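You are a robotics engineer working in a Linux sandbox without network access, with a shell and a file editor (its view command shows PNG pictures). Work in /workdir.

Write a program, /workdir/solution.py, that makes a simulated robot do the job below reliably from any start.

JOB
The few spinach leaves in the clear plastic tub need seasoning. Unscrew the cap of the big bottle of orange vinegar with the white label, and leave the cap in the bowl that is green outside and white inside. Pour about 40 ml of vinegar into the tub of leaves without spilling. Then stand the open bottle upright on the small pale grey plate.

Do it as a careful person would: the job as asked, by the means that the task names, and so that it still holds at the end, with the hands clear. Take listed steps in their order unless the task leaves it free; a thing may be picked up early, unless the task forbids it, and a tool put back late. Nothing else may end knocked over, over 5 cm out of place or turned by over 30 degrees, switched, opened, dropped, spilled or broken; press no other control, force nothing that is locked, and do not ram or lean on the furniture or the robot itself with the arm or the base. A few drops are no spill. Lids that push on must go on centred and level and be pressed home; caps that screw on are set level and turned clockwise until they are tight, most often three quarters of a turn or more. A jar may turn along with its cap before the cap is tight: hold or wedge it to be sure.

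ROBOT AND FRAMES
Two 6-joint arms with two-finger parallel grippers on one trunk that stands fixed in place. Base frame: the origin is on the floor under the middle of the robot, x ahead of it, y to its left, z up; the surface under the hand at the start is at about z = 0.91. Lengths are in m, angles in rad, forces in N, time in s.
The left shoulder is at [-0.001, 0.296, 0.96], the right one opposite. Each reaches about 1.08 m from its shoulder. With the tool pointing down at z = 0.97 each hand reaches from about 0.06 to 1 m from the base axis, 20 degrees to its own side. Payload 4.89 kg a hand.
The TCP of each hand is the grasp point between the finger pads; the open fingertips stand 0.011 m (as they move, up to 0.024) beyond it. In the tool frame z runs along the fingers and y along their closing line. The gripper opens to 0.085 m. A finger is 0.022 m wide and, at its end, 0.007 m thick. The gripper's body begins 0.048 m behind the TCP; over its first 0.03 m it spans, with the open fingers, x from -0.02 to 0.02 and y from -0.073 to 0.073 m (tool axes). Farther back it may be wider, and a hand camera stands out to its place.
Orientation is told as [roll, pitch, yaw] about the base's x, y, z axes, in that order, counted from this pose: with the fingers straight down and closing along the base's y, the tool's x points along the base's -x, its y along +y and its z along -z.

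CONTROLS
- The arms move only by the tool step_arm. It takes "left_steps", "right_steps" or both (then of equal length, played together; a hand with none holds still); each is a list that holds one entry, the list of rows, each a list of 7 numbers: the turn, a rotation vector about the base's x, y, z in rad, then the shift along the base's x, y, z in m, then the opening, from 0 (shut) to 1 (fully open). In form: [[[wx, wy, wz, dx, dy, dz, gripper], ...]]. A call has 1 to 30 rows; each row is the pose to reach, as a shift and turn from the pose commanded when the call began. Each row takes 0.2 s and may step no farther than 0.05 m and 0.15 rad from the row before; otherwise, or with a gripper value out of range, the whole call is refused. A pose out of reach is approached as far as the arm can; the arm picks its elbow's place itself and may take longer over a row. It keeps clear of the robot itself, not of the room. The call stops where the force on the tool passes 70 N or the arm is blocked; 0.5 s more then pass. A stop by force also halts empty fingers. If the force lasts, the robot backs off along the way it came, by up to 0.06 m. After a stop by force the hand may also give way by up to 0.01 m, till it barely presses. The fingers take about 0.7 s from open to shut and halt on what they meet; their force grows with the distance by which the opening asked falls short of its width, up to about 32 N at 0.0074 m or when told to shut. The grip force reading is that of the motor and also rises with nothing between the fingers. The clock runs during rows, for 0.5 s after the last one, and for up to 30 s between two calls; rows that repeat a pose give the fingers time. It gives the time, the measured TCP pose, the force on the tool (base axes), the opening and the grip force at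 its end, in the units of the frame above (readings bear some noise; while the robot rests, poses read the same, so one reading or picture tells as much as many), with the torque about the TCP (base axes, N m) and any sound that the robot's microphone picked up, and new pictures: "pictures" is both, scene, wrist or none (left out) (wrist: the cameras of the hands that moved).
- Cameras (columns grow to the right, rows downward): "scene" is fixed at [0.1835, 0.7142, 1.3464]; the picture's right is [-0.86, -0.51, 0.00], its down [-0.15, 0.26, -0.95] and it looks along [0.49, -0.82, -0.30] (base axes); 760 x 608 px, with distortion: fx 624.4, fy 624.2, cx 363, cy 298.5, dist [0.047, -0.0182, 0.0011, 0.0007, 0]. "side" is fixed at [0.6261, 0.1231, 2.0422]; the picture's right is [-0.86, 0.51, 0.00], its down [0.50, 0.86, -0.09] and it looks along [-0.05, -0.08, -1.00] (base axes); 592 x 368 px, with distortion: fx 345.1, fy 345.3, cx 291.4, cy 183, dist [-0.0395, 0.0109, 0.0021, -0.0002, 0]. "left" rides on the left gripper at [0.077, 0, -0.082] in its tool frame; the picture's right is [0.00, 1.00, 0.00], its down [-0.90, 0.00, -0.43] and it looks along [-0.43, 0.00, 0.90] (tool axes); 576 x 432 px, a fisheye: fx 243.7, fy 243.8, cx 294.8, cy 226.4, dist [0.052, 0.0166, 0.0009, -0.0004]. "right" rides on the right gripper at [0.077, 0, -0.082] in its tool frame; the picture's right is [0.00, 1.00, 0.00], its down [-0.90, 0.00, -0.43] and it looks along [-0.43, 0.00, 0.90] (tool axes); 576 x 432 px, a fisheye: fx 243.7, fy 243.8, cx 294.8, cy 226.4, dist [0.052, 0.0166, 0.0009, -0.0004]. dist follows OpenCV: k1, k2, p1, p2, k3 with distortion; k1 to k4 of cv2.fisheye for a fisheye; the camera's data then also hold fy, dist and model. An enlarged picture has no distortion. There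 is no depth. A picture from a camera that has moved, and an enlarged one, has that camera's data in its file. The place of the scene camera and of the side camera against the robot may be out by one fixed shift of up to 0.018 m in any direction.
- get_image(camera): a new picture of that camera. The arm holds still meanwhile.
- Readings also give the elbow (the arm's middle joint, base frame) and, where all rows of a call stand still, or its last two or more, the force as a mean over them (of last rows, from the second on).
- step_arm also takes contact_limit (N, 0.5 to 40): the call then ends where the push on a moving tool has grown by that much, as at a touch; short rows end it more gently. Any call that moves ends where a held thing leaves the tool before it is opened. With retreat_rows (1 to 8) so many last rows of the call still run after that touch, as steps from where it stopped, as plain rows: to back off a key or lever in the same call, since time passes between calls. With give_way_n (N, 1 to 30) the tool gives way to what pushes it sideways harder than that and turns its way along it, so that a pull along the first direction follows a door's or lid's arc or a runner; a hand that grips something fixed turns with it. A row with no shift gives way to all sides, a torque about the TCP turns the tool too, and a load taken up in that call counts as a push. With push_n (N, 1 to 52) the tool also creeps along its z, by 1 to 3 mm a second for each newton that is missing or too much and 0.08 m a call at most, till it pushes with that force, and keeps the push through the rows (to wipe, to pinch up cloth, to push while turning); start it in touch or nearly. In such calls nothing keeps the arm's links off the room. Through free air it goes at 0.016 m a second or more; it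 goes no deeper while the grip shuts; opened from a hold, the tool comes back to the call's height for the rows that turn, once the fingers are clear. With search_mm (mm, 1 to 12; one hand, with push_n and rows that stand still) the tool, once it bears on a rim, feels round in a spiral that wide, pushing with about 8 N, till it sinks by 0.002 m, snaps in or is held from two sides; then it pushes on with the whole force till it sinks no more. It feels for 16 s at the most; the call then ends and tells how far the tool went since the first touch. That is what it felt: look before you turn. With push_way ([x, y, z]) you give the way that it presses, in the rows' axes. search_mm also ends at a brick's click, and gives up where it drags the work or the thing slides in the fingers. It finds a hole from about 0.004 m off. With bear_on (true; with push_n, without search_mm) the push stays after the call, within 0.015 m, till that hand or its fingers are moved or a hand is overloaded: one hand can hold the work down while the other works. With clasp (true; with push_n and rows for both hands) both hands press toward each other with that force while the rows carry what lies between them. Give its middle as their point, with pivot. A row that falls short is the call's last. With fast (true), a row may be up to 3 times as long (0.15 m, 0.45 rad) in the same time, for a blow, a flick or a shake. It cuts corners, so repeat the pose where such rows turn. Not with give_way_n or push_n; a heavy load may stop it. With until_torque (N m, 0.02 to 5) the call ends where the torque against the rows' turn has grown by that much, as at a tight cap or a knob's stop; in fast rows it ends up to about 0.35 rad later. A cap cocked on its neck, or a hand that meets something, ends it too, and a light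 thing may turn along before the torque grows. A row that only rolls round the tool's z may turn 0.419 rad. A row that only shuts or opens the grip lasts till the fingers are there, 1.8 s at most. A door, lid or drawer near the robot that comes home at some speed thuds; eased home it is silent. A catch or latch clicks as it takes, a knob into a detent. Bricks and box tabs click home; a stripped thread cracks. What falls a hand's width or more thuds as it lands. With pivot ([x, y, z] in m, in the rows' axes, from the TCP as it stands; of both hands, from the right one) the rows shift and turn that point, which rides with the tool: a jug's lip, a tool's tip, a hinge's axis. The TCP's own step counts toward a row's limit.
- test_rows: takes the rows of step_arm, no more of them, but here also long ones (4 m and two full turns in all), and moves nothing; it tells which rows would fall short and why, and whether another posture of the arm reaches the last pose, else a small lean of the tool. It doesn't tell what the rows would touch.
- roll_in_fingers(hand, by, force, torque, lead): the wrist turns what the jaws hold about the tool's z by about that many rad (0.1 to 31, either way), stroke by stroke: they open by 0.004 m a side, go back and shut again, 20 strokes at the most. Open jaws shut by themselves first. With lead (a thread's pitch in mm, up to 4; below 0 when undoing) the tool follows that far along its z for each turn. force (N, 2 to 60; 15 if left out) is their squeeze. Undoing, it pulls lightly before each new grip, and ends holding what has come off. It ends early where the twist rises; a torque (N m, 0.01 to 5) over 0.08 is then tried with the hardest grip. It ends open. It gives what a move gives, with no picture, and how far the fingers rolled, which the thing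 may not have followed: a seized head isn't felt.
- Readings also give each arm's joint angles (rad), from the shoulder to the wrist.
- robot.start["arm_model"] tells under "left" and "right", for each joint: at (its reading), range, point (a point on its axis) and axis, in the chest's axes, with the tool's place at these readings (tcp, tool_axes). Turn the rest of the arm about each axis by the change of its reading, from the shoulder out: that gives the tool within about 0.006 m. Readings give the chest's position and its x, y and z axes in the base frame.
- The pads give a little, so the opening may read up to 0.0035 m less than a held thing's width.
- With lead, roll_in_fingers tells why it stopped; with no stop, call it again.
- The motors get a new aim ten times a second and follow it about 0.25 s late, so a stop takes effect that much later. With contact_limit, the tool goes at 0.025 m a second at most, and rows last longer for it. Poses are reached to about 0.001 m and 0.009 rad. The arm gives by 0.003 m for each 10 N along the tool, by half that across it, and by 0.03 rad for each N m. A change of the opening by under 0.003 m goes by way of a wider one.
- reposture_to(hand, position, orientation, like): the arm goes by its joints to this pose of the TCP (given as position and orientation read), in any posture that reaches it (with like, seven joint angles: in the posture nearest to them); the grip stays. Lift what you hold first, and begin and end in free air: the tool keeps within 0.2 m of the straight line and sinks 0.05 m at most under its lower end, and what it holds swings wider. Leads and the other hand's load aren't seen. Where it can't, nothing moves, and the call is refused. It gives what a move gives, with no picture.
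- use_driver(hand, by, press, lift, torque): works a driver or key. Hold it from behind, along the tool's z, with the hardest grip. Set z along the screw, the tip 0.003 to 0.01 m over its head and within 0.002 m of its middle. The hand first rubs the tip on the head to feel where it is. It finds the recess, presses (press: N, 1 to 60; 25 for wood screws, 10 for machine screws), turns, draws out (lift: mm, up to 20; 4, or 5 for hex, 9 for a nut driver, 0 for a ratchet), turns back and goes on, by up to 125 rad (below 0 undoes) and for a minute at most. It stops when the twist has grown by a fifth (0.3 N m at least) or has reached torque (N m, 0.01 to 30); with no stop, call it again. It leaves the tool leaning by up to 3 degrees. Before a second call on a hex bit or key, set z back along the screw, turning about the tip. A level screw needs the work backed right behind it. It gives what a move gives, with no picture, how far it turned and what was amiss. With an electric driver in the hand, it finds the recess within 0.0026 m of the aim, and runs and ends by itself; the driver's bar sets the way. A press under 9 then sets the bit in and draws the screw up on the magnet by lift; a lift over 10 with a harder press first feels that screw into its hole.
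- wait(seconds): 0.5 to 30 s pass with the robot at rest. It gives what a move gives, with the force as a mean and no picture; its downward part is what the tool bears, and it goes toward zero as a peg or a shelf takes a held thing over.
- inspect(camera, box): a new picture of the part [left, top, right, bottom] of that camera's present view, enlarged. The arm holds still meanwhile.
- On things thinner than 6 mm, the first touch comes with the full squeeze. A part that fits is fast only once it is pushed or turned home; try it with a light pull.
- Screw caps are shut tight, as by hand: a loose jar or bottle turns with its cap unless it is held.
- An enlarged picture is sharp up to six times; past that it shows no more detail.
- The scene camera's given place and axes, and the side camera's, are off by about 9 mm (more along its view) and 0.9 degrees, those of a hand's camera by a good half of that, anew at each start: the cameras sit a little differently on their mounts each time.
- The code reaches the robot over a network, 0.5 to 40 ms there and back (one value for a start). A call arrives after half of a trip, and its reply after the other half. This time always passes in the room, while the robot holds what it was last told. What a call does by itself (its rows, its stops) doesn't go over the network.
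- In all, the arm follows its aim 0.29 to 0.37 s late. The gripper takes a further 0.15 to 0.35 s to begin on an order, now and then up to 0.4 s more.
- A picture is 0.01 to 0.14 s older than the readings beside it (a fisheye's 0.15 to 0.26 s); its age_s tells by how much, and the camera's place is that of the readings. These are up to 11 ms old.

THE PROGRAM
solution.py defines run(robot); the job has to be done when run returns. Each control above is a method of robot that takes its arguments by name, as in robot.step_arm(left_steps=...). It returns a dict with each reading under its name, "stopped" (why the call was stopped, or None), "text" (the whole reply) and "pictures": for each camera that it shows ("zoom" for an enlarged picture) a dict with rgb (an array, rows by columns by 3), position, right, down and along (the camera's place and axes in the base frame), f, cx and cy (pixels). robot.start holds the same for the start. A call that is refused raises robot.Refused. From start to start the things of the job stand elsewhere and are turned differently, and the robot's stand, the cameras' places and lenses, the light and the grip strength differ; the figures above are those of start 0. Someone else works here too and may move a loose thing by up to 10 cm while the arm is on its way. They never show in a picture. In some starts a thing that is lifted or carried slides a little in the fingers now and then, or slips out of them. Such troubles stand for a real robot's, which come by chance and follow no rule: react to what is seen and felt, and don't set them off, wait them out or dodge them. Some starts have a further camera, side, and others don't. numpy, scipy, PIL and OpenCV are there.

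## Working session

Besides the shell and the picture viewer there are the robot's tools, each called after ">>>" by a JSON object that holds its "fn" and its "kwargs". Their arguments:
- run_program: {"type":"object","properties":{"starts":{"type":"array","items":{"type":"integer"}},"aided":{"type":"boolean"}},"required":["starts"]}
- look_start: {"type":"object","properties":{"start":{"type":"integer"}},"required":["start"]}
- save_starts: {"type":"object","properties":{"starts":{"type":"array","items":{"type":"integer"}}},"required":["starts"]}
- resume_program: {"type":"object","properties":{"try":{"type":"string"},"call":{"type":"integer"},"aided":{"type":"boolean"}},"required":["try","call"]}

Start 0 reads:
clock: 0.0
left_position: [0.3697, 0.1185, 1.2669]
left_orientation: [0.0, 0.0, 0.0]
left_ft_force: [0.5, 0.1, -0.1]
left_ft_torque: [0.01, -0.05, -0.01]
left_width: 0.0853
left_grip_force: 0.1
left_joint angles: [0.457, -0.141, 0.0, 1.379, 1.237, 1.571, 0.457]
left_elbow: [0.0024, 0.4384, 1.3812]
right_position: [0.4167, -0.2261, 1.267]
right_orientation: [0.0, 0.0, 0.0]
right_ft_force: [1.3, -0.3, 0.0]
right_ft_torque: [0.02, -0.01, 0.03]
right_width: 0.0852
right_grip_force: 0.0
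right_joint angles: [0.162, -0.202, 0.0, 1.428, 1.225, 1.571, 0.162]
right_elbow: [-0.0238, -0.4269, 1.3768]
chest position: [0.0, 0.0, 0.96]
chest axes: [[1.0, -0.0002, 0.0], [0.0002, 1.0, 0.0], [0.0, 0.0, 1.0]]
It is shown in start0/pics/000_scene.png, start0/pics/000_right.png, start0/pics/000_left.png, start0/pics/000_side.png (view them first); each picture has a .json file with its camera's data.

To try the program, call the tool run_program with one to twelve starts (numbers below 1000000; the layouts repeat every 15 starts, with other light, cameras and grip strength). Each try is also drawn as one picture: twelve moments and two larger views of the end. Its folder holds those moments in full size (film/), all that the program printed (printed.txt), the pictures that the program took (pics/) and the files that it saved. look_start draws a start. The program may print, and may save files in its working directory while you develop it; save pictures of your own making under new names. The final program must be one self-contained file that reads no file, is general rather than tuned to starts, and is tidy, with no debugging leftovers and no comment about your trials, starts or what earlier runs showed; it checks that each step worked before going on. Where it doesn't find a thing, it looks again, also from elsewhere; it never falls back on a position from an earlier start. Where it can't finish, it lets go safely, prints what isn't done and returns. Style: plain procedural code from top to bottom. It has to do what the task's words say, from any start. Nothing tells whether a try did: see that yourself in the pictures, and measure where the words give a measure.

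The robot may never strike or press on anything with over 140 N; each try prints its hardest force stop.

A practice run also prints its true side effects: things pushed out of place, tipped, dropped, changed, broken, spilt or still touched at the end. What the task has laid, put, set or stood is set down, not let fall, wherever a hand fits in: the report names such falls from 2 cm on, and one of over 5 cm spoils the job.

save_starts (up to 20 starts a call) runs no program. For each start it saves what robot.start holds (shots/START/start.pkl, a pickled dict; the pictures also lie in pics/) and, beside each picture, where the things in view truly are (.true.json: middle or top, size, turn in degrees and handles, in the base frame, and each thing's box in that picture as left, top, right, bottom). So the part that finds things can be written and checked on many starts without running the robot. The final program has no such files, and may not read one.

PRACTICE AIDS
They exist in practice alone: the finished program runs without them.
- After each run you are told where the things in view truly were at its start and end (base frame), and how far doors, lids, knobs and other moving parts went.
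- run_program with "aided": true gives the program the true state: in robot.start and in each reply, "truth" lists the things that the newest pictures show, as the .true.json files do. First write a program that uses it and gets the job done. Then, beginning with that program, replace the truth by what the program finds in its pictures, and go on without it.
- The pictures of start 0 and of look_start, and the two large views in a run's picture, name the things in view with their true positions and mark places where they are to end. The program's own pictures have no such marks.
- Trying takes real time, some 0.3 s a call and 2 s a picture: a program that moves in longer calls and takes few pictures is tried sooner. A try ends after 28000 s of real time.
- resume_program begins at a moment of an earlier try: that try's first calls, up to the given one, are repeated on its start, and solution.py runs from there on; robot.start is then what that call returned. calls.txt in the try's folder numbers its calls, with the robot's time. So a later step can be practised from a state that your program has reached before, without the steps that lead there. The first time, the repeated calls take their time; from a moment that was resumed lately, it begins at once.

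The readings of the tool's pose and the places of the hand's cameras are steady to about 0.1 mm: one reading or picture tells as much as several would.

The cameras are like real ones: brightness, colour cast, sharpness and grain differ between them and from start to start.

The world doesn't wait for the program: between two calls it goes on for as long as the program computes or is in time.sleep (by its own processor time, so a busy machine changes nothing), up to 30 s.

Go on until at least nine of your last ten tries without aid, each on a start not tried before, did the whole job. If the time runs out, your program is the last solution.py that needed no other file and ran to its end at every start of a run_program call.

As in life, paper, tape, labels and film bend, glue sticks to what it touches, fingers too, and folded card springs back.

```bash
cd /workdir; ls -laR . | head -50; cat start0/pics/*.json; nproc; free -g; python3 -c "import cv2, scipy, numpy; print(cv2.__version__, scipy.__version__, numpy.__version__)"; pip list 2>/dev/null
```

```text
.:
total 16
drwxr-xr-x  4 agent agent 4096 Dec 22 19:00 .
drwxr-xr-x 22 root  root  4096 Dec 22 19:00 ..
drwxr-xr-x  2 agent agent 4096 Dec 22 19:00 pics
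drwxr-xr-x  3 agent agent 4096 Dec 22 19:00 start0

./pics:
total 8
drwxr-xr-x 2 agent agent 4096 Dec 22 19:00 .
drwxr-xr-x 4 agent agent 4096 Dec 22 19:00 ..

./start0:
total 12
drwxr-xr-x 3 agent agent 4096 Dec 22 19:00 .
drwxr-xr-x 4 agent agent 4096 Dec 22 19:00 ..
drwxr-xr-x 2 agent agent 4096 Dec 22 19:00 pics

./start0/pics:
total 1652
drwxr-xr-x 2 agent agent   4096 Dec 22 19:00 .
drwxr-xr-x 3 agent agent   4096 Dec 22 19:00 ..
-rw-r--r-- 1 agent agent    269 Jan  1  1970 000_left.json
-rw-r--r-- 1 agent agent 340035 Jan  1  1970 000_left.png
-rw-r--r-- 1 agent agent    272 Jan  1  1970 000_right.json
-rw-r--r-- 1 agent agent 350943 Jan  1  1970 000_right.png
-rw-r--r-- 1 agent agent    275 Jan  1  1970 000_scene.json
-rw-r--r-- 1 agent agent 619025 Jan  1  1970 000_scene.png
-rw-r--r-- 1 agent agent    276 Jan  1  1970 000_side.json
-rw-r--r-- 1 agent agent 344613 Jan  1  1970 000_side.png
{"position": [0.2932, 0.1185, 1.3485], "right": [0.0008, 1.0, -0.0015], "down": [0.9027, -0.0, 0.4303], "along": [0.4303, -0.0017, -0.9027], "f": 243.7, "cx": 294.8, "cy": 226.4, "fy": 243.8, "dist": [0.052, 0.0166, 0.0009, -0.0004], "model": "fisheye", "age_s": 0.222}{"position": [0.3403, -0.2263, 1.349], "right": [0.0008, 1.0, -0.0011], "down": [0.9026, -0.0003, 0.4304], "along": [0.4304, -0.0013, -0.9026], "f": 243.7, "cx": 294.8, "cy": 226.4, "fy": 243.8, "dist": [0.052, 0.0166, 0.0009, -0.0004], "model": "fisheye", "age_s": 0.225}{"position": [0.1835, 0.7142, 1.3464], "right": [-0.8587, -0.5125, 0.0], "down": [-0.1548, 0.2593, -0.9533], "along": [0.4886, -0.8186, -0.302], "f": 624.4, "cx": 363.0, "cy": 298.5, "fy": 624.2, "dist": [0.047, -0.0182, 0.0011, 0.0007, 0], "model": "radial", "age_s": 0.027}{"position": [0.6261, 0.1231, 2.0422], "right": [-0.8631, 0.505, 0.0], "down":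 [0.5028, 0.8593, -0.0941], "along": [-0.0475, -0.0812, -0.9956], "f": 345.1, "cx": 291.4, "cy": 183.0, "fy": 345.3, "dist": [-0.0395, 0.0109, 0.0021, -0.0002, 0], "model": "radial", "age_s": 0.025}2
               total        used        free      shared  buff/cache   available
Mem:               3           0           3           0           0           3
Swap:              0           0           0
4.12.0 1.16.1 2.3.5
```

View /workdir/start0/pics/000_scene.png

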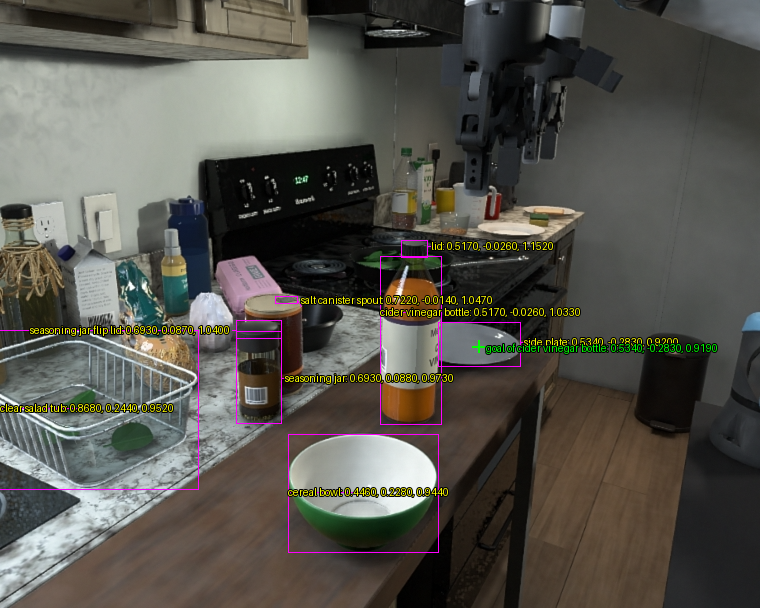

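View /workdir/start0/pics/000_right.png

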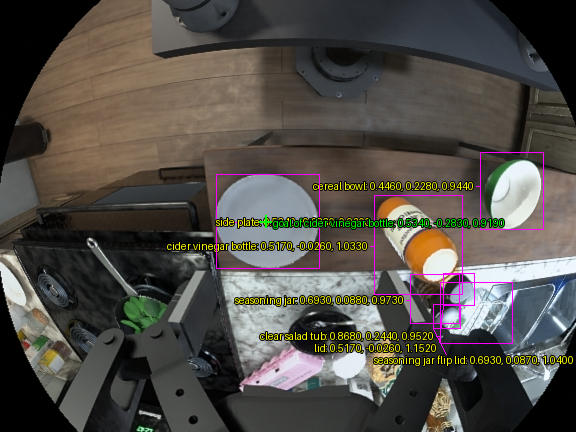

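View /workdir/start0/pics/000_left.png

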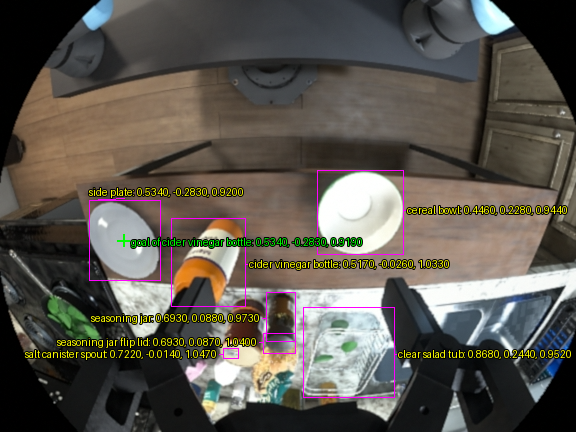

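View /workdir/start0/pics/000_side.png

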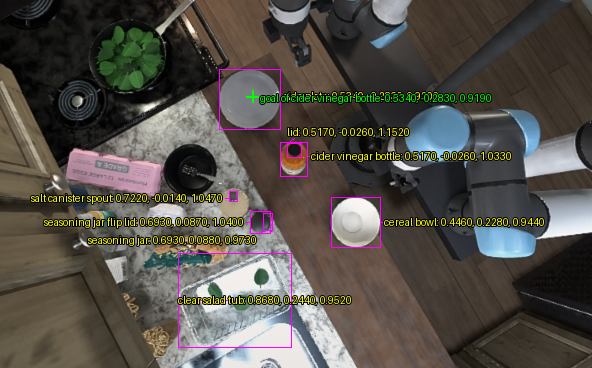

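>>> {"fn": "save_starts", "kwargs": {"starts": [0,1,2,3,4,5,6,7,8,9,10,11,12,13,14,15,16,17,18,19]}}

```text
shots/0: start.pkl, pics/000_scene.true.json, pics/000_right.true.json, pics/000_left.true.json, pics/000_side.true.json
shots/1: start.pkl, pics/000_scene.true.json, pics/000_right.true.json, pics/000_left.true.json, pics/000_side.true.json
shots/2: start.pkl, pics/000_scene.true.json, pics/000_right.true.json, pics/000_left.true.json, pics/000_side.true.json
shots/3: start.pkl, pics/000_scene.true.json, pics/000_right.true.json, pics/000_left.true.json, pics/000_side.true.json
shots/4: start.pkl, pics/000_scene.true.json, pics/000_right.true.json, pics/000_left.true.json, pics/000_side.true.json
shots/5: start.pkl, pics/000_scene.true.json, pics/000_right.true.json, pics/000_left.true.json, pics/000_side.true.json
shots/6: start.pkl, pics/000_scene.true.json, pics/000_right.true.json, pics/000_left.true.json, pics/000_side.true.json
shots/7: start.pkl, pics/000_scene.true.json, pics/000_right.true.json, pics/000_left.true.json, pics/000_side.true.json
shots/8: start.pkl, pics/000_scene.true.json, pics/000_right.true.json, pics/000_left.true.json, pics/000_side.true.json
shots/9: start.pkl, pics/000_scene.true.json, pics/000_right.true.json, pics/000_left.true.json, pics/000_side.true.json
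shots/10: start.pkl, pics/000_scene.true.json, pics/000_right.true.json, pics/000_left.true.json, pics/000_side.true.json
shots/11: start.pkl, pics/000_scene.true.json, pics/000_right.true.json, pics/000_left.true.json, pics/000_side.true.json
shots/12: start.pkl, pics/000_scene.true.json, pics/000_right.true.json, pics/000_left.true.json, pics/000_side.true.json
shots/13: start.pkl, pics/000_scene.true.json, pics/000_right.true.json, pics/000_left.true.json, pics/000_side.true.json
shots/14: start.pkl, pics/000_scene.true.json, pics/000_right.true.json, pics/000_left.true.json, pics/000_side.true.json
shots/15: start.pkl, pics/000_scene.true.json, pics/000_right.true.json, pics/000_left.true.json, pics/000_side.true.json
shots/16: start.pkl, pics/000_scene.true.json, pics/000_right.true.json, pics/000_left.true.json, pics/000_side.true.json
shots/17: start.pkl, pics/000_scene.true.json, pics/000_right.true.json, pics/000_left.true.json, pics/000_side.true.json
shots/18: start.pkl, pics/000_scene.true.json, pics/000_right.true.json, pics/000_left.true.json, pics/000_side.true.json
shots/19: start.pkl, pics/000_scene.true.json, pics/000_right.true.json, pics/000_left.true.json, pics/000_side.true.json
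```

```bash
cd /workdir; ls shots shots/0 shots/0/pics; cat shots/0/pics/000_scene.true.json; echo; python3 -c "
import pickle
s=pickle.load(open('shots/0/start.pkl','rb'))
for k,v in s.items():
    if k=='pictures':
        for c,p in v.items():
            print(c,{a:(b.shape if a=='rgb' else b) for a,b in p.items()})
    else: print(k,repr(v))
"
```

```text
shots:
0
1
10
11
12
13
14
15
16
17
18
19
2
3
4
5
6
7
8
9

shots/0:
pics
start.pkl

shots/0/pics:
000_left.json
000_left.png
000_left.true.json
000_right.json
000_right.png
000_right.true.json
000_scene.json
000_scene.png
000_scene.true.json
000_side.json
000_side.png
000_side.true.json
{"time_s": 0.0, "things": [{"name": "cider vinegar bottle", "centre": [0.517, -0.026, 1.033], "size": [0.078, 0.076, 0.246], "yaw": 37.0, "tilt": 0, "foot_top_z": [0.91, 1.156], "box": [380, 256, 441, 424]}, {"name": "cereal bowl", "centre": [0.446, 0.228, 0.944], "size": [0.15, 0.148, 0.068], "yaw": -176.0, "tilt": 0, "foot_top_z": [0.91, 0.978], "box": [288, 434, 438, 552]}, {"name": "clear salad tub", "centre": [0.868, 0.244, 0.952], "size": [0.29, 0.17, 0.085], "yaw": 174.0, "tilt": 0, "foot_top_z": [0.91, 0.995], "box": [-36, 330, 198, 489]}, {"name": "side plate", "centre": [0.534, -0.283, 0.92], "size": [0.2, 0.197, 0.02], "yaw": 170.0, "tilt": 0, "foot_top_z": [0.91, 0.93], "box": [438, 322, 520, 366]}, {"name": "lid", "centre": [0.517, -0.026, 1.152], "size": [0.035, 0.034, 0.015], "yaw": 37.0, "tilt": 0, "foot_top_z": [1.144, 1.159], "box": [401, 240, 427, 257]}, {"name": "seasoning jar flip lid", "centre": [0.693, 0.087, 1.04], "handles": [[0.682, 0.059, 1.04]], "moves": "turns", "axis": [-0.94, 0.34, 0.0], "pivot": [0.703, 0.115, 1.036], "now": -0.0, "shut_open": [0.0, 150.0], "box": [236, 320, 281, 338]}, {"name": "salt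 canister spout", "centre": [0.722, -0.014, 1.047], "handles": [[0.726, -0.004, 1.051]], "moves": "turns", "axis": [0.91, -0.41, 0.0], "pivot": [0.716, -0.026, 1.048], "now": -0.0, "shut_open": [0.0, 60.0], "box": [275, 296, 297, 303]}, {"name": "seasoning jar", "centre": [0.693, 0.088, 0.973], "size": [0.058, 0.057, 0.126], "yaw": -20.0, "tilt": 0, "foot_top_z": [0.91, 1.036], "box": [236, 331, 281, 423]}]}
stopped None
text 'clock: 0.0\nleft_position: [0.3697, 0.1185, 1.2669]\nleft_orientation: [0.0, 0.0, 0.0]\nleft_ft_force: [0.5, 0.1, -0.1]\nleft_ft_torque: [0.01, -0.05, -0.01]\nleft_width: 0.0853\nleft_grip_force: 0.1\nleft_joint angles: [0.457, -0.141, 0.0, 1.379, 1.237, 1.571, 0.457]\nleft_elbow: [0.0024, 0.4384, 1.3812]\nright_position: [0.4167, -0.2261, 1.267]\nright_orientation: [0.0, 0.0, 0.0]\nright_ft_force: [1.3, -0.3, 0.0]\nright_ft_torque: [0.02, -0.01, 0.03]\nright_width: 0.0852\nright_grip_force: 0.0\nright_joint angles: [0.162, -0.202, 0.0, 1.428, 1.225, 1.571, 0.162]\nright_elbow: [-0.0238, -0.4269, 1.3768]\nchest position: [0.0, 0.0, 0.96]\nchest axes: [[1.0, -0.0002, 0.0], [0.0002, 1.0, 0.0], [0.0, 0.0, 1.0]]'
clock 0.0
left_position [0.3697, 0.1185, 1.2669]
left_orientation [0.0, 0.0, 0.0]
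left_ft_force [0.5, 0.1, -0.1]
left_ft_torque [0.01, -0.05, -0.01]
left_width 0.0853
left_grip_force 0.1
left_joint angles [0.457, -0.141, 0.0, 1.379, 1.237, 1.571, 0.457]
left_elbow [0.0024, 0.4384, 1.3812]
right_position [0.4167, -0.2261, 1.267]
right_orientation [0.0, 0.0, 0.0]
right_ft_force [1.3, -0.3, 0.0]
right_ft_torque [0.02, -0.01, 0.03]
right_width 0.0852
right_grip_force 0.0
right_joint angles [0.162, -0.202, 0.0, 1.428, 1.225, 1.571, 0.162]
right_elbow [-0.0238, -0.4269, 1.3768]
chest position [0.0, 0.0, 0.96]
chest axes [[1.0, -0.0002, 0.0], [0.0002, 1.0, 0.0], [0.0, 0.0, 1.0]]
scene {'position': array([0.1835, 0.7142, 1.3464]), 'right': array([-0.8587, -0.5125,  0.    ]), 'down': array([-0.1548,  0.2593, -0.9533]), 'along': array([ 0.4886, -0.8186, -0.302 ]), 'f': 624.4, 'cx': 363.0, 'cy': 298.5, 'fy': 624.2, 'dist': array([ 0.047 , -0.0182,  0.0011,  0.0007,  0.    ]), 'model': 'radial', 'age_s': 0.027, 'rgb': (608, 760, 3)}
right {'position': array([ 0.3403, -0.2263,  1.349 ]), 'right': array([ 8.0e-04,  1.0e+00, -1.1e-03]), 'down': array([ 9.026e-01, -3.000e-04,  4.304e-01]), 'along': array([ 0.4304, -0.0013, -0.9026]), 'f': 243.7, 'cx': 294.8, 'cy': 226.4, 'fy': 243.8, 'dist': array([ 0.052 ,  0.0166,  0.0009, -0.0004]), 'model': 'fisheye', 'age_s': 0.225, 'rgb': (432, 576, 3)}
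left {'position': array([0.2932, 0.1185, 1.3485]), 'right': array([ 8.0e-04,  1.0e+00, -1.5e-03]), 'down': array([ 0.9027, -0.    ,  0.4303]), 'along': array([ 0.4303, -0.0017, -0.9027]), 'f': 243.7, 'cx': 294.8, 'cy': 226.4, 'fy': 243.8, 'dist': array([ 0.052 ,  0.0166,  0.0009, -0.0004]), 'model': 'fisheye', 'age_s': 0.222, 'rgb': (432, 576, 3)}
side {'position': array([0.6261, 0.1231, 2.0422]), 'right': array([-0.8631,  0.505 ,  0.    ]), 'down': array([ 0.5028,  0.8593, -0.0941]), 'along': array([-0.0475, -0.0812, -0.9956]), 'f': 345.1, 'cx': 291.4, 'cy': 183.0, 'fy': 345.3, 'dist': array([-0.0395,  0.0109,  0.0021, -0.0002,  0.    ]), 'model': 'radial', 'age_s': 0.025, 'rgb': (368, 592, 3)}
arm_model {'left': {'at': [0.4571, -0.14067, 0.0, 1.37811, 1.23761, 1.5708, 0.45693], 'range': [[-2.96706, 2.96706], [-1.65806, 1.95477], [0.0, 0.0], [0.03491, 2.86234], [-1.15192, 4.76475], [-2.96706, 2.96706], [-3.05433, 3.05433]], 'point': [[0.06, 0.42, 0.0], [-0.0009, 0.2962, 0.0], [-0.0009, 0.2962, 0.0], [0.0035, 0.44, 0.4208], [0.3359, 0.2765, 0.549], [0.2798, 0.1626, 0.549], [0.3696, 0.1184, 0.449]], 'axis': [[0.0, 0.0, -1.0], [0.4413, 0.8974, 0.0], [0.0, 0.0, 0.0], [0.4413, 0.8974, 0.0], [-0.4413, -0.8974, 0.0], [0.8974, -0.4413, 0.0], [0.0, 0.0, 1.0]], 'slides': [False, False, False, False, False, False, False], 'tcp': [0.3696, 0.1184, 0.307], 'tool_axes': [[-1.0, 0.0002, 0.0], [0.0002, 1.0, 0.0], [0.0, 0.0, -1.0]]}, 'right': {'at': [0.16179, -0.20263, 0.0, 1.42838, 1.22557, 1.57027, 0.16197], 'range': [[-2.96706, 2.96706], [-1.65806, 1.95477], [0.0, 0.0], [0.03491, 2.86234], [-1.15192, 4.76475], [-2.96706, 2.96706], [-3.05433, 3.05433]], 'point': [[0.06, -0.42, 0.0], [0.0378, -0.2838, 0.0], [0.0378, -0.2838, 0.0], [-0.0255, -0.4269, 0.4163], [0.3385, -0.3675, 0.5489], [0.3181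, -0.2421, 0.5489], [0.4168, -0.226, 0.4489]], 'axis': [[0.0, 0.0, 1.0], [-0.161, 0.9869, 0.0], [0.0, 0.0, 0.0], [-0.161, 0.9869, 0.0], [0.161, -0.9869, 0.0], [-0.9869, -0.161, 0.0], [-0.0001, 0.0005, -1.0]], 'slides': [False, False, False, False, False, False, False], 'tcp': [0.4167, -0.2259, 0.3069], 'tool_axes': [[-1.0, 0.0002, 0.0001], [0.0002, 1.0, 0.0005], [-0.0001, 0.0005, -1.0]]}}
```

```bash
cd /workdir; mkdir -p dev; cat > dev/summ.py <<'E'
import pickle, json, glob, os, sys
import numpy as np
for i in sorted(int(x) for x in os.listdir('shots')):
    s=pickle.load(open(f'shots/{i}/start.pkl','rb'))
    T={}
    for f in glob.glob(f'shots/{i}/pics/*.true.json'):
        for t in json.load(open(f))['things']: T[t['name']]=t
    print('---',i, list(s['pictures']), 'L',s['left_position'],s['left_orientation'],'R',s['right_position'],s['right_orientation'],'chest',s['chest position'], s['chest axes'][0])
    print('   scene', s['pictures']['scene']['position'], s['pictures']['scene']['along'], s['pictures']['scene']['f'], s['pictures']['scene']['rgb'].shape,s['pictures']['left']['rgb'].shape, s['pictures']['left']['f'],s['pictures']['left']['model'])
    for n,t in sorted(T.items()):
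        if 'size' in t: print('   ',n,t['centre'],t['size'],t['yaw'],t['foot_top_z'])
E
python3 dev/summ.py
```

```text
--- 0 ['scene', 'right', 'left', 'side'] L [0.3697, 0.1185, 1.2669] [0.0, 0.0, 0.0] R [0.4167, -0.2261, 1.267] [0.0, 0.0, 0.0] chest [0.0, 0.0, 0.96] [1.0, -0.0002, 0.0]
   scene [0.1835 0.7142 1.3464] [ 0.4886 -0.8186 -0.302 ] 624.4 (608, 760, 3) (432, 576, 3) 243.7 fisheye
    cereal bowl [0.446, 0.228, 0.944] [0.15, 0.148, 0.068] -176.0 [0.91, 0.978]
    cider vinegar bottle [0.517, -0.026, 1.033] [0.078, 0.076, 0.246] 37.0 [0.91, 1.156]
    clear salad tub [0.868, 0.244, 0.952] [0.29, 0.17, 0.085] 174.0 [0.91, 0.995]
    lid [0.517, -0.026, 1.152] [0.035, 0.034, 0.015] 37.0 [1.144, 1.159]
    seasoning jar [0.693, 0.088, 0.973] [0.058, 0.057, 0.126] -20.0 [0.91, 1.036]
    side plate [0.534, -0.283, 0.92] [0.2, 0.197, 0.02] 170.0 [0.91, 0.93]
--- 1 ['scene', 'right', 'left', 'side'] L [0.3792, 0.2851, 1.3543] [0.0, 0.0, 0.0] R [0.3857, -0.0404, 1.2669] [0.0, 0.0, 0.0] chest [-0.0001, 0.0001, 0.9601] [1.0, -0.0002, 0.0]
   scene [-0.1004  0.6349  1.2942] [ 0.7513 -0.6306 -0.1948] 704.3 (608, 760, 3) (432, 576, 3) 243.7 fisheye
    cereal bowl [0.544, 0.382, 0.944] [0.15, 0.148, 0.068] 17.0 [0.91, 0.978]
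    cider vinegar bottle [0.545, 0.2, 1.033] [0.078, 0.076, 0.246] 91.0 [0.91, 1.156]
    clear salad tub [0.867, 0.29, 0.952] [0.29, 0.17, 0.085] 5.0 [0.91, 0.995]
    lid [0.545, 0.2, 1.152] [0.035, 0.034, 0.015] 91.0 [1.144, 1.159]
    side plate [0.516, 0.004, 0.92] [0.2, 0.197, 0.02] -178.0 [0.91, 0.93]
--- 2 ['scene', 'right', 'left', 'side'] L [0.3692, 0.1191, 1.267] [0.0, 0.0, 0.0] R [0.3469, -0.1739, 1.308] [0.002, 0.0, 0.0] chest [-0.0001, 0.0001, 0.9602] [1.0, 0.0, 0.0]
   scene [1.0108 0.7139 1.4052] [-0.3676 -0.866  -0.339 ] 687.8 (608, 760, 3) (432, 576, 3) 243.7 fisheye
    cereal bowl [0.603, 0.192, 0.944] [0.15, 0.148, 0.068] 58.0 [0.91, 0.978]
    cider vinegar bottle [0.591, -0.114, 1.033] [0.078, 0.076, 0.246] -134.0 [0.91, 1.156]
    clear salad tub [0.917, 0.19, 0.952] [0.29, 0.17, 0.085] 5.0 [0.91, 0.995]
    lid [0.591, -0.114, 1.152] [0.035, 0.034, 0.015] -134.0 [1.144, 1.159]
    side plate [0.618, -0.325, 0.92] [0.2, 0.197, 0.02] -136.0 [0.91, 0.93]
--- 3 ['scene', 'right', 'left', 'side'] L [0.338, 0.1906, 1.3082] [0.0, 0.0, 0.0] R [0.3605, -0.143, 1.2668] [0.0, 0.0, 0.0] chest [0.0001, -0.0002, 0.96] [1.0, -0.0002, 0.0]
   scene [0.0316 0.6667 1.3076] [ 0.6147 -0.7491 -0.247 ] 671.9 (608, 760, 3) (432, 576, 3) 243.7 fisheye
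    cereal bowl [0.586, 0.322, 0.944] [0.15, 0.148, 0.068] -86.0 [0.91, 0.978]
    cider vinegar bottle [0.507, 0.02, 1.033] [0.078, 0.076, 0.246] -40.0 [0.91, 1.156]
    clear salad tub [0.857, 0.254, 0.952] [0.29, 0.17, 0.085] -10.0 [0.91, 0.995]
    lid [0.507, 0.02, 1.152] [0.035, 0.034, 0.015] -40.0 [1.144, 1.159]
    side plate [0.52, -0.212, 0.92] [0.2, 0.197, 0.02] -82.0 [0.91, 0.93]
--- 4 ['scene', 'right', 'left', 'side'] L [0.3761, 0.0957, 1.2973] [0.0, 0.0, 0.0] R [0.4172, -0.2251, 1.2669] [0.0, 0.0, 0.0] chest [-0.0001, -0.0, 0.96] [1.0, -0.0002, 0.0]
   scene [0.8948 0.743  1.2858] [-0.257  -0.9462 -0.1966] 697.7 (608, 760, 3) (432, 576, 3) 243.7 fisheye
    cereal bowl [0.558, 0.195, 0.944] [0.15, 0.148, 0.068] -93.0 [0.91, 0.978]
    cider vinegar bottle [0.561, -0.08, 1.033] [0.078, 0.076, 0.246] -34.0 [0.91, 1.156]
    clear salad tub [0.867, 0.19, 0.952] [0.29, 0.17, 0.085] 5.0 [0.91, 0.995]
    lid [0.561, -0.08, 1.152] [0.035, 0.034, 0.015] -34.0 [1.144, 1.159]
    side plate [0.644, -0.347, 0.92] [0.2, 0.197, 0.02] 7.0 [0.91, 0.93]
--- 5 ['scene', 'right', 'left', 'side'] L [0.3548, 0.1572, 1.3054] [0.0, 0.0, 0.0] R [0.4366, -0.1853, 1.2666] [0.0, 0.0, 0.0] chest [-0.0, 0.0, 0.96] [1.0, -0.0002, 0.0]
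   scene [0.4468 0.8389 1.3125] [ 0.2041 -0.9477 -0.2453] 645.3 (608, 760, 3) (432, 576, 3) 243.7 fisheye
    cereal bowl [0.584, 0.28, 0.944] [0.15, 0.148, 0.068] -106.0 [0.91, 0.978]
    cider vinegar bottle [0.514, 0.071, 1.033] [0.078, 0.076, 0.246] -86.0 [0.91, 1.156]
    clear salad tub [0.867, 0.24, 0.952] [0.29, 0.17, 0.085] 5.0 [0.91, 0.995]
    lid [0.514, 0.071, 1.152] [0.035, 0.034, 0.015] -86.0 [1.144, 1.159]
    side plate [0.61, -0.203, 0.92] [0.2, 0.197, 0.02] -136.0 [0.91, 0.93]
--- 6 ['scene', 'right', 'left', 'side'] L [0.3697, 0.1182, 1.267] [0.0, 0.0, 0.0] R [0.4174, -0.2247, 1.2669] [0.0, 0.0, 0.0] chest [0.0001, -0.0, 0.96] [1.0, -0.0002, 0.0]
   scene [ 0.1299 -0.8402  1.3035] [ 0.4374  0.858  -0.2691] 698.1 (608, 760, 3) (432, 576, 3) 243.7 fisheye
    cereal bowl [0.469, 0.168, 0.944] [0.15, 0.148, 0.068] -68.0 [0.91, 0.978]
    cider vinegar bottle [0.448, -0.085, 1.033] [0.078, 0.076, 0.246] -66.0 [0.91, 1.156]
    clear salad tub [0.817, 0.19, 0.952] [0.29, 0.17, 0.085] 5.0 [0.91, 0.995]
    lid [0.448, -0.085, 1.152] [0.035, 0.034, 0.015] -66.0 [1.144, 1.159]
    seasoning jar [0.693, 0.038, 0.973] [0.058, 0.057, 0.126] -20.0 [0.91, 1.036]
    side plate [0.49, -0.367, 0.92] [0.2, 0.197, 0.02] 101.0 [0.91, 0.93]
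--- 7 ['scene', 'right', 'left', 'side'] L [0.3416, 0.1839, 1.3159] [0.0, 0.0, 0.0] R [0.3685, -0.1222, 1.297] [0.0, 0.0, 0.0] chest [0.0, -0.0003, 0.9601] [1.0, -0.0002, 0.0]
   scene [ 0.6984 -0.8412  1.3384] [-0.1377  0.9409 -0.3095] 606.0 (608, 760, 3) (432, 576, 3) 243.7 fisheye
    cereal bowl [0.523, 0.265, 0.944] [0.15, 0.148, 0.068] -87.0 [0.91, 0.978]
    cider vinegar bottle [0.499, 0.039, 1.033] [0.078, 0.076, 0.246] -105.0 [0.91, 1.156]
    clear salad tub [0.853, 0.289, 0.952] [0.29, 0.17, 0.085] 3.0 [0.91, 0.995]
    lid [0.499, 0.039, 1.152] [0.035, 0.034, 0.015] -105.0 [1.144, 1.159]
    side plate [0.595, -0.255, 0.92] [0.2, 0.197, 0.02] -4.0 [0.91, 0.93]
--- 8 ['scene', 'right', 'left', 'side'] L [0.4565, 0.3253, 1.2671] [0.0, 0.0, 0.0] R [0.3835, -0.0585, 1.2672] [0.0, 0.0, 0.0] chest [-0.0001, -0.0, 0.9599] [1.0, -0.0002, 0.0]
   scene [ 0.3682 -0.6535  1.4983] [ 0.2438  0.8474 -0.4717] 636.3 (608, 760, 3) (432, 576, 3) 243.7 fisheye
    cereal bowl [0.577, 0.344, 0.944] [0.15, 0.148, 0.068] -157.0 [0.91, 0.978]
    cider vinegar bottle [0.559, 0.109, 1.033] [0.078, 0.076, 0.246] -5.0 [0.91, 1.156]
    clear salad tub [0.867, 0.29, 0.952] [0.29, 0.17, 0.085] 5.0 [0.91, 0.995]
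    lid [0.559, 0.109, 1.152] [0.035, 0.034, 0.015] -5.0 [1.144, 1.159]
    side plate [0.56, -0.131, 0.92] [0.2, 0.197, 0.02] 94.0 [0.91, 0.93]
--- 9 ['scene', 'right', 'left', 'side'] L [0.3488, 0.1698, 1.3002] [0.0, 0.0, 0.0] R [0.3704, -0.1162, 1.3311] [0.0, 0.0, 0.0] chest [-0.0001, 0.0, 0.96] [1.0, -0.0002, 0.0]
   scene [ 0.9787 -0.7759  1.3606] [-0.4569  0.8341 -0.309 ] 631.4 (608, 760, 3) (432, 576, 3) 243.7 fisheye
    cereal bowl [0.484, 0.317, 0.944] [0.15, 0.148, 0.068] -123.0 [0.91, 0.978]
    cider vinegar bottle [0.502, 0.036, 1.033] [0.078, 0.076, 0.246] -99.0 [0.91, 1.156]
    clear salad tub [0.817, 0.29, 0.952] [0.29, 0.17, 0.085] 5.0 [0.91, 0.995]
    lid [0.502, 0.036, 1.152] [0.035, 0.034, 0.015] -99.0 [1.144, 1.159]
    side plate [0.492, -0.231, 0.92] [0.2, 0.197, 0.02] 154.0 [0.91, 0.93]
--- 10 ['scene', 'right', 'left', 'side'] L [0.4116, 0.2355, 1.2669] [0.0, 0.0, 0.0] R [0.3627, -0.1384, 1.3409] [0.0, 0.0, 0.0] chest [0.0, 0.0001, 0.9599] [1.0, -0.0002, 0.0]
   scene [ 0.1589 -0.657   1.5114] [ 0.4972  0.7212 -0.4824] 633.0 (608, 760, 3) (432, 576, 3) 243.7 fisheye
    cereal bowl [0.572, 0.244, 0.944] [0.15, 0.148, 0.068] 124.0 [0.91, 0.978]
    cider vinegar bottle [0.551, 0.069, 1.033] [0.078, 0.076, 0.246] 121.0 [0.91, 1.156]
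    clear salad tub [0.867, 0.19, 0.952] [0.29, 0.17, 0.085] 5.0 [0.91, 0.995]
    lid [0.551, 0.069, 1.152] [0.035, 0.034, 0.015] 121.0 [1.144, 1.159]
    side plate [0.613, -0.28, 0.92] [0.2, 0.197, 0.02] 78.0 [0.91, 0.93]
--- 11 ['scene', 'right', 'left', 'side'] L [0.4373, 0.1831, 1.2669] [0.0, 0.0, 0.0] R [0.3701, -0.1169, 1.2671] [0.0, 0.0, 0.0] chest [0.0, -0.0001, 0.9603] [1.0, -0.0002, 0.0]
   scene [0.4827 0.8419 1.319 ] [ 0.1368 -0.9587 -0.2495] 656.2 (608, 760, 3) (432, 576, 3) 243.7 fisheye
    cereal bowl [0.517, 0.257, 0.944] [0.15, 0.148, 0.068] -70.0 [0.91, 0.978]
    cider vinegar bottle [0.497, 0.062, 1.033] [0.078, 0.076, 0.246] -69.0 [0.91, 1.156]
    clear salad tub [0.817, 0.24, 0.952] [0.29, 0.17, 0.085] 5.0 [0.91, 0.995]
    lid [0.497, 0.062, 1.152] [0.035, 0.034, 0.015] -69.0 [1.144, 1.159]
    seasoning jar [0.693, 0.088, 0.973] [0.058, 0.057, 0.126] -20.0 [0.91, 1.036]
    side plate [0.547, -0.18, 0.92] [0.2, 0.197, 0.02] 6.0 [0.91, 0.93]
--- 12 ['scene', 'right', 'left', 'side'] L [0.3774, 0.09, 1.2669] [0.0, 0.0, 0.0] R [0.4146, -0.23, 1.2669] [0.0, 0.0, 0.0] chest [0.0001, -0.0001, 0.9602] [1.0, -0.0002, 0.0]
   scene [ 0.7065 -0.8898  1.3873] [-0.083   0.9285 -0.3619] 600.8 (608, 760, 3) (432, 576, 3) 243.7 fisheye
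    cereal bowl [0.596, 0.203, 0.944] [0.15, 0.148, 0.068] 39.0 [0.91, 0.978]
    cider vinegar bottle [0.544, -0.134, 1.033] [0.078, 0.076, 0.246] -171.0 [0.91, 1.156]
    clear salad tub [0.917, 0.19, 0.952] [0.29, 0.17, 0.085] 5.0 [0.91, 0.995]
    lid [0.544, -0.134, 1.152] [0.035, 0.034, 0.015] -171.0 [1.144, 1.159]
    side plate [0.627, -0.305, 0.92] [0.2, 0.197, 0.02] -86.0 [0.91, 0.93]
--- 13 ['scene', 'right', 'left', 'side'] L [0.3764, 0.0949, 1.2669] [0.0, 0.0, 0.0] R [0.3618, -0.1397, 1.3056] [0.0, 0.0, 0.0] chest [-0.0, -0.0, 0.9601] [1.0, -0.0002, 0.0]
   scene [ 0.6354 -0.9245  1.3536] [-0.023   0.949  -0.3146] 622.9 (608, 760, 3) (432, 576, 3) 243.7 fisheye
    cereal bowl [0.536, 0.336, 0.944] [0.15, 0.148, 0.068] -52.0 [0.91, 0.978]
    cider vinegar bottle [0.553, -0.062, 1.033] [0.078, 0.076, 0.246] 37.0 [0.91, 1.156]
    clear salad tub [0.913, 0.254, 0.952] [0.29, 0.17, 0.085] -177.0 [0.91, 0.995]
    lid [0.553, -0.062, 1.152] [0.035, 0.034, 0.015] 37.0 [1.144, 1.159]
    side plate [0.608, -0.285, 0.92] [0.2, 0.197, 0.02] -141.0 [0.91, 0.93]
--- 14 ['scene', 'right', 'left', 'side'] L [0.3625, 0.1381, 1.267] [0.0, 0.0, 0.0] R [0.3597, -0.1452, 1.2933] [0.002, 0.0, 0.0] chest [-0.0001, -0.0001, 0.96] [1.0, 0.0, 0.0]
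   scene [ 0.7989 -0.807   1.4129] [-0.1922  0.9042 -0.3815] 618.6 (608, 760, 3) (432, 576, 3) 243.7 fisheye
    cereal bowl [0.528, 0.297, 0.944] [0.15, 0.148, 0.068] 0.0 [0.91, 0.978]
    cider vinegar bottle [0.638, 0.019, 1.033] [0.078, 0.076, 0.246] 0.0 [0.91, 1.156]
    clear salad tub [0.867, 0.24, 0.952] [0.29, 0.17, 0.085] 5.0 [0.91, 0.995]
    lid [0.638, 0.019, 1.152] [0.035, 0.034, 0.015] 0.0 [1.144, 1.159]
    side plate [0.635, -0.211, 0.92] [0.2, 0.197, 0.02] 175.0 [0.91, 0.93]
--- 15 ['scene', 'right', 'left', 'side'] L [0.3715, 0.1123, 1.2935] [0.0, 0.0, 0.0] R [0.4093, -0.2392, 1.2667] [0.0, 0.0, 0.0] chest [-0.0001, -0.0001, 0.9601] [1.0, -0.0002, 0.0]
   scene [0.1545 0.7042 1.3068] [ 0.5204 -0.8168 -0.249 ] 637.0 (608, 760, 3) (432, 576, 3) 243.7 fisheye
    cereal bowl [0.446, 0.228, 0.944] [0.15, 0.148, 0.068] -176.0 [0.91, 0.978]
    cider vinegar bottle [0.517, -0.026, 1.033] [0.078, 0.076, 0.246] 37.0 [0.91, 1.156]
    clear salad tub [0.868, 0.244, 0.952] [0.29, 0.17, 0.085] 174.0 [0.91, 0.995]
    lid [0.517, -0.026, 1.152] [0.035, 0.034, 0.015] 37.0 [1.144, 1.159]
    side plate [0.534, -0.283, 0.92] [0.2, 0.197, 0.02] 170.0 [0.91, 0.93]
--- 16 ['scene', 'right', 'left', 'side'] L [0.3196, 0.22, 1.3441] [0.0, 0.0, 0.0] R [0.3839, -0.0555, 1.3327] [0.0, 0.0, 0.0] chest [0.0001, -0.0001, 0.96] [1.0, -0.0002, 0.0]
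   scene [ 0.6474 -1.0276  1.3582] [-0.0406  0.9801 -0.1941] 835.3 (608, 760, 3) (432, 576, 3) 243.7 fisheye
    cereal bowl [0.544, 0.382, 0.944] [0.15, 0.148, 0.068] 17.0 [0.91, 0.978]
    cider vinegar bottle [0.545, 0.2, 1.033] [0.078, 0.076, 0.246] 91.0 [0.91, 1.156]
    clear salad tub [0.867, 0.29, 0.952] [0.29, 0.17, 0.085] 5.0 [0.91, 0.995]
    lid [0.545, 0.2, 1.152] [0.035, 0.034, 0.015] 91.0 [1.144, 1.159]
    side plate [0.516, 0.004, 0.92] [0.2, 0.197, 0.02] -178.0 [0.91, 0.93]
--- 17 ['scene', 'right', 'left', 'side'] L [0.3751, 0.0996, 1.267] [0.0, 0.0, 0.0] R [0.3276, -0.2081, 1.3442] [0.0, 0.0, 0.0] chest [0.0, -0.0, 0.96] [1.0, 0.0, 0.0]
   scene [0.9816 1.0969 1.3855] [-0.2318 -0.9501 -0.209 ] 835.3 (608, 760, 3) (432, 576, 3) 243.7 fisheye
    cereal bowl [0.603, 0.192, 0.944] [0.15, 0.148, 0.068] 58.0 [0.91, 0.978]
    cider vinegar bottle [0.591, -0.114, 1.033] [0.078, 0.076, 0.246] -134.0 [0.91, 1.156]
    clear salad tub [0.917, 0.19, 0.952] [0.29, 0.17, 0.085] 5.0 [0.91, 0.995]
    lid [0.591, -0.114, 1.152] [0.035, 0.034, 0.015] -134.0 [1.144, 1.159]
    side plate [0.618, -0.325, 0.92] [0.2, 0.197, 0.02] -136.0 [0.91, 0.93]
--- 18 ['scene', 'right', 'left', 'side'] L [0.362, 0.1402, 1.3018] [0.0, 0.0, 0.0] R [0.4286, -0.2028, 1.2669] [0.0, 0.0, 0.0] chest [0.0001, 0.0001, 0.9599] [1.0, 0.0, 0.0]
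   scene [0.0868 1.088  1.5081] [ 0.4091 -0.8509 -0.3295] 835.3 (608, 760, 3) (432, 576, 3) 243.7 fisheye
    cereal bowl [0.586, 0.322, 0.944] [0.15, 0.148, 0.068] -86.0 [0.91, 0.978]
    cider vinegar bottle [0.507, 0.02, 1.033] [0.078, 0.076, 0.246] -40.0 [0.91, 1.156]
    clear salad tub [0.857, 0.254, 0.952] [0.29, 0.17, 0.085] -10.0 [0.91, 0.995]
    lid [0.507, 0.02, 1.152] [0.035, 0.034, 0.015] -40.0 [1.144, 1.159]
    side plate [0.52, -0.212, 0.92] [0.2, 0.197, 0.02] -82.0 [0.91, 0.93]
--- 19 ['scene', 'right', 'left', 'side'] L [0.3631, 0.1367, 1.2945] [0.0, 0.0, 0.0] R [0.4073, -0.2425, 1.2669] [0.0, 0.0, 0.0] chest [0.0, 0.0001, 0.96] [1.0, -0.0002, 0.0]
   scene [ 0.3592 -0.8472  1.4453] [ 0.2713  0.8681 -0.4157] 627.1 (608, 760, 3) (432, 576, 3) 243.7 fisheye
    cereal bowl [0.558, 0.195, 0.944] [0.15, 0.148, 0.068] -93.0 [0.91, 0.978]
    cider vinegar bottle [0.561, -0.08, 1.033] [0.078, 0.076, 0.246] -34.0 [0.91, 1.156]
    clear salad tub [0.867, 0.19, 0.952] [0.29, 0.17, 0.085] 5.0 [0.91, 0.995]
    lid [0.561, -0.08, 1.152] [0.035, 0.034, 0.015] -34.0 [1.144, 1.159]
    side plate [0.644, -0.347, 0.92] [0.2, 0.197, 0.02] 7.0 [0.91, 0.93]
```

```bash
cd /workdir; cat > dev/mont.py <<'E'
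import sys, pickle, numpy as np, cv2
cam=sys.argv[1]; ids=[int(x) for x in sys.argv[3:]]; cols=int(sys.argv[2])
ims=[]
for i in ids:
    s=pickle.load(open(f'shots/{i}/start.pkl','rb'))
    im=s['pictures'][cam]['rgb'][:,:,::-1].copy()
    cv2.putText(im,str(i),(5,25),0,0.9,(0,255,255),2)
    ims.append(im)
while len(ims)%cols: ims.append(ims[0]*0)
M=np.vstack([np.hstack(ims[k:k+cols]) for k in range(0,len(ims),cols)])
if M.shape[1]>2000: M=cv2.resize(M,None,fx=2000/M.shape[1],fy=2000/M.shape[1],interpolation=cv2.INTER_AREA)
cv2.imwrite(f'dev/m_{cam}.png',M)
E
python3 dev/mont.py scene 3 0 1 2 3 4 5 6 7 8; python3 dev/mont.py left 3 0 1 2 3 4 5 6 7 8; python3 dev/mont.py side 3 0 1 2 3 4 5 6 7 8
```

```text
(no output)
```

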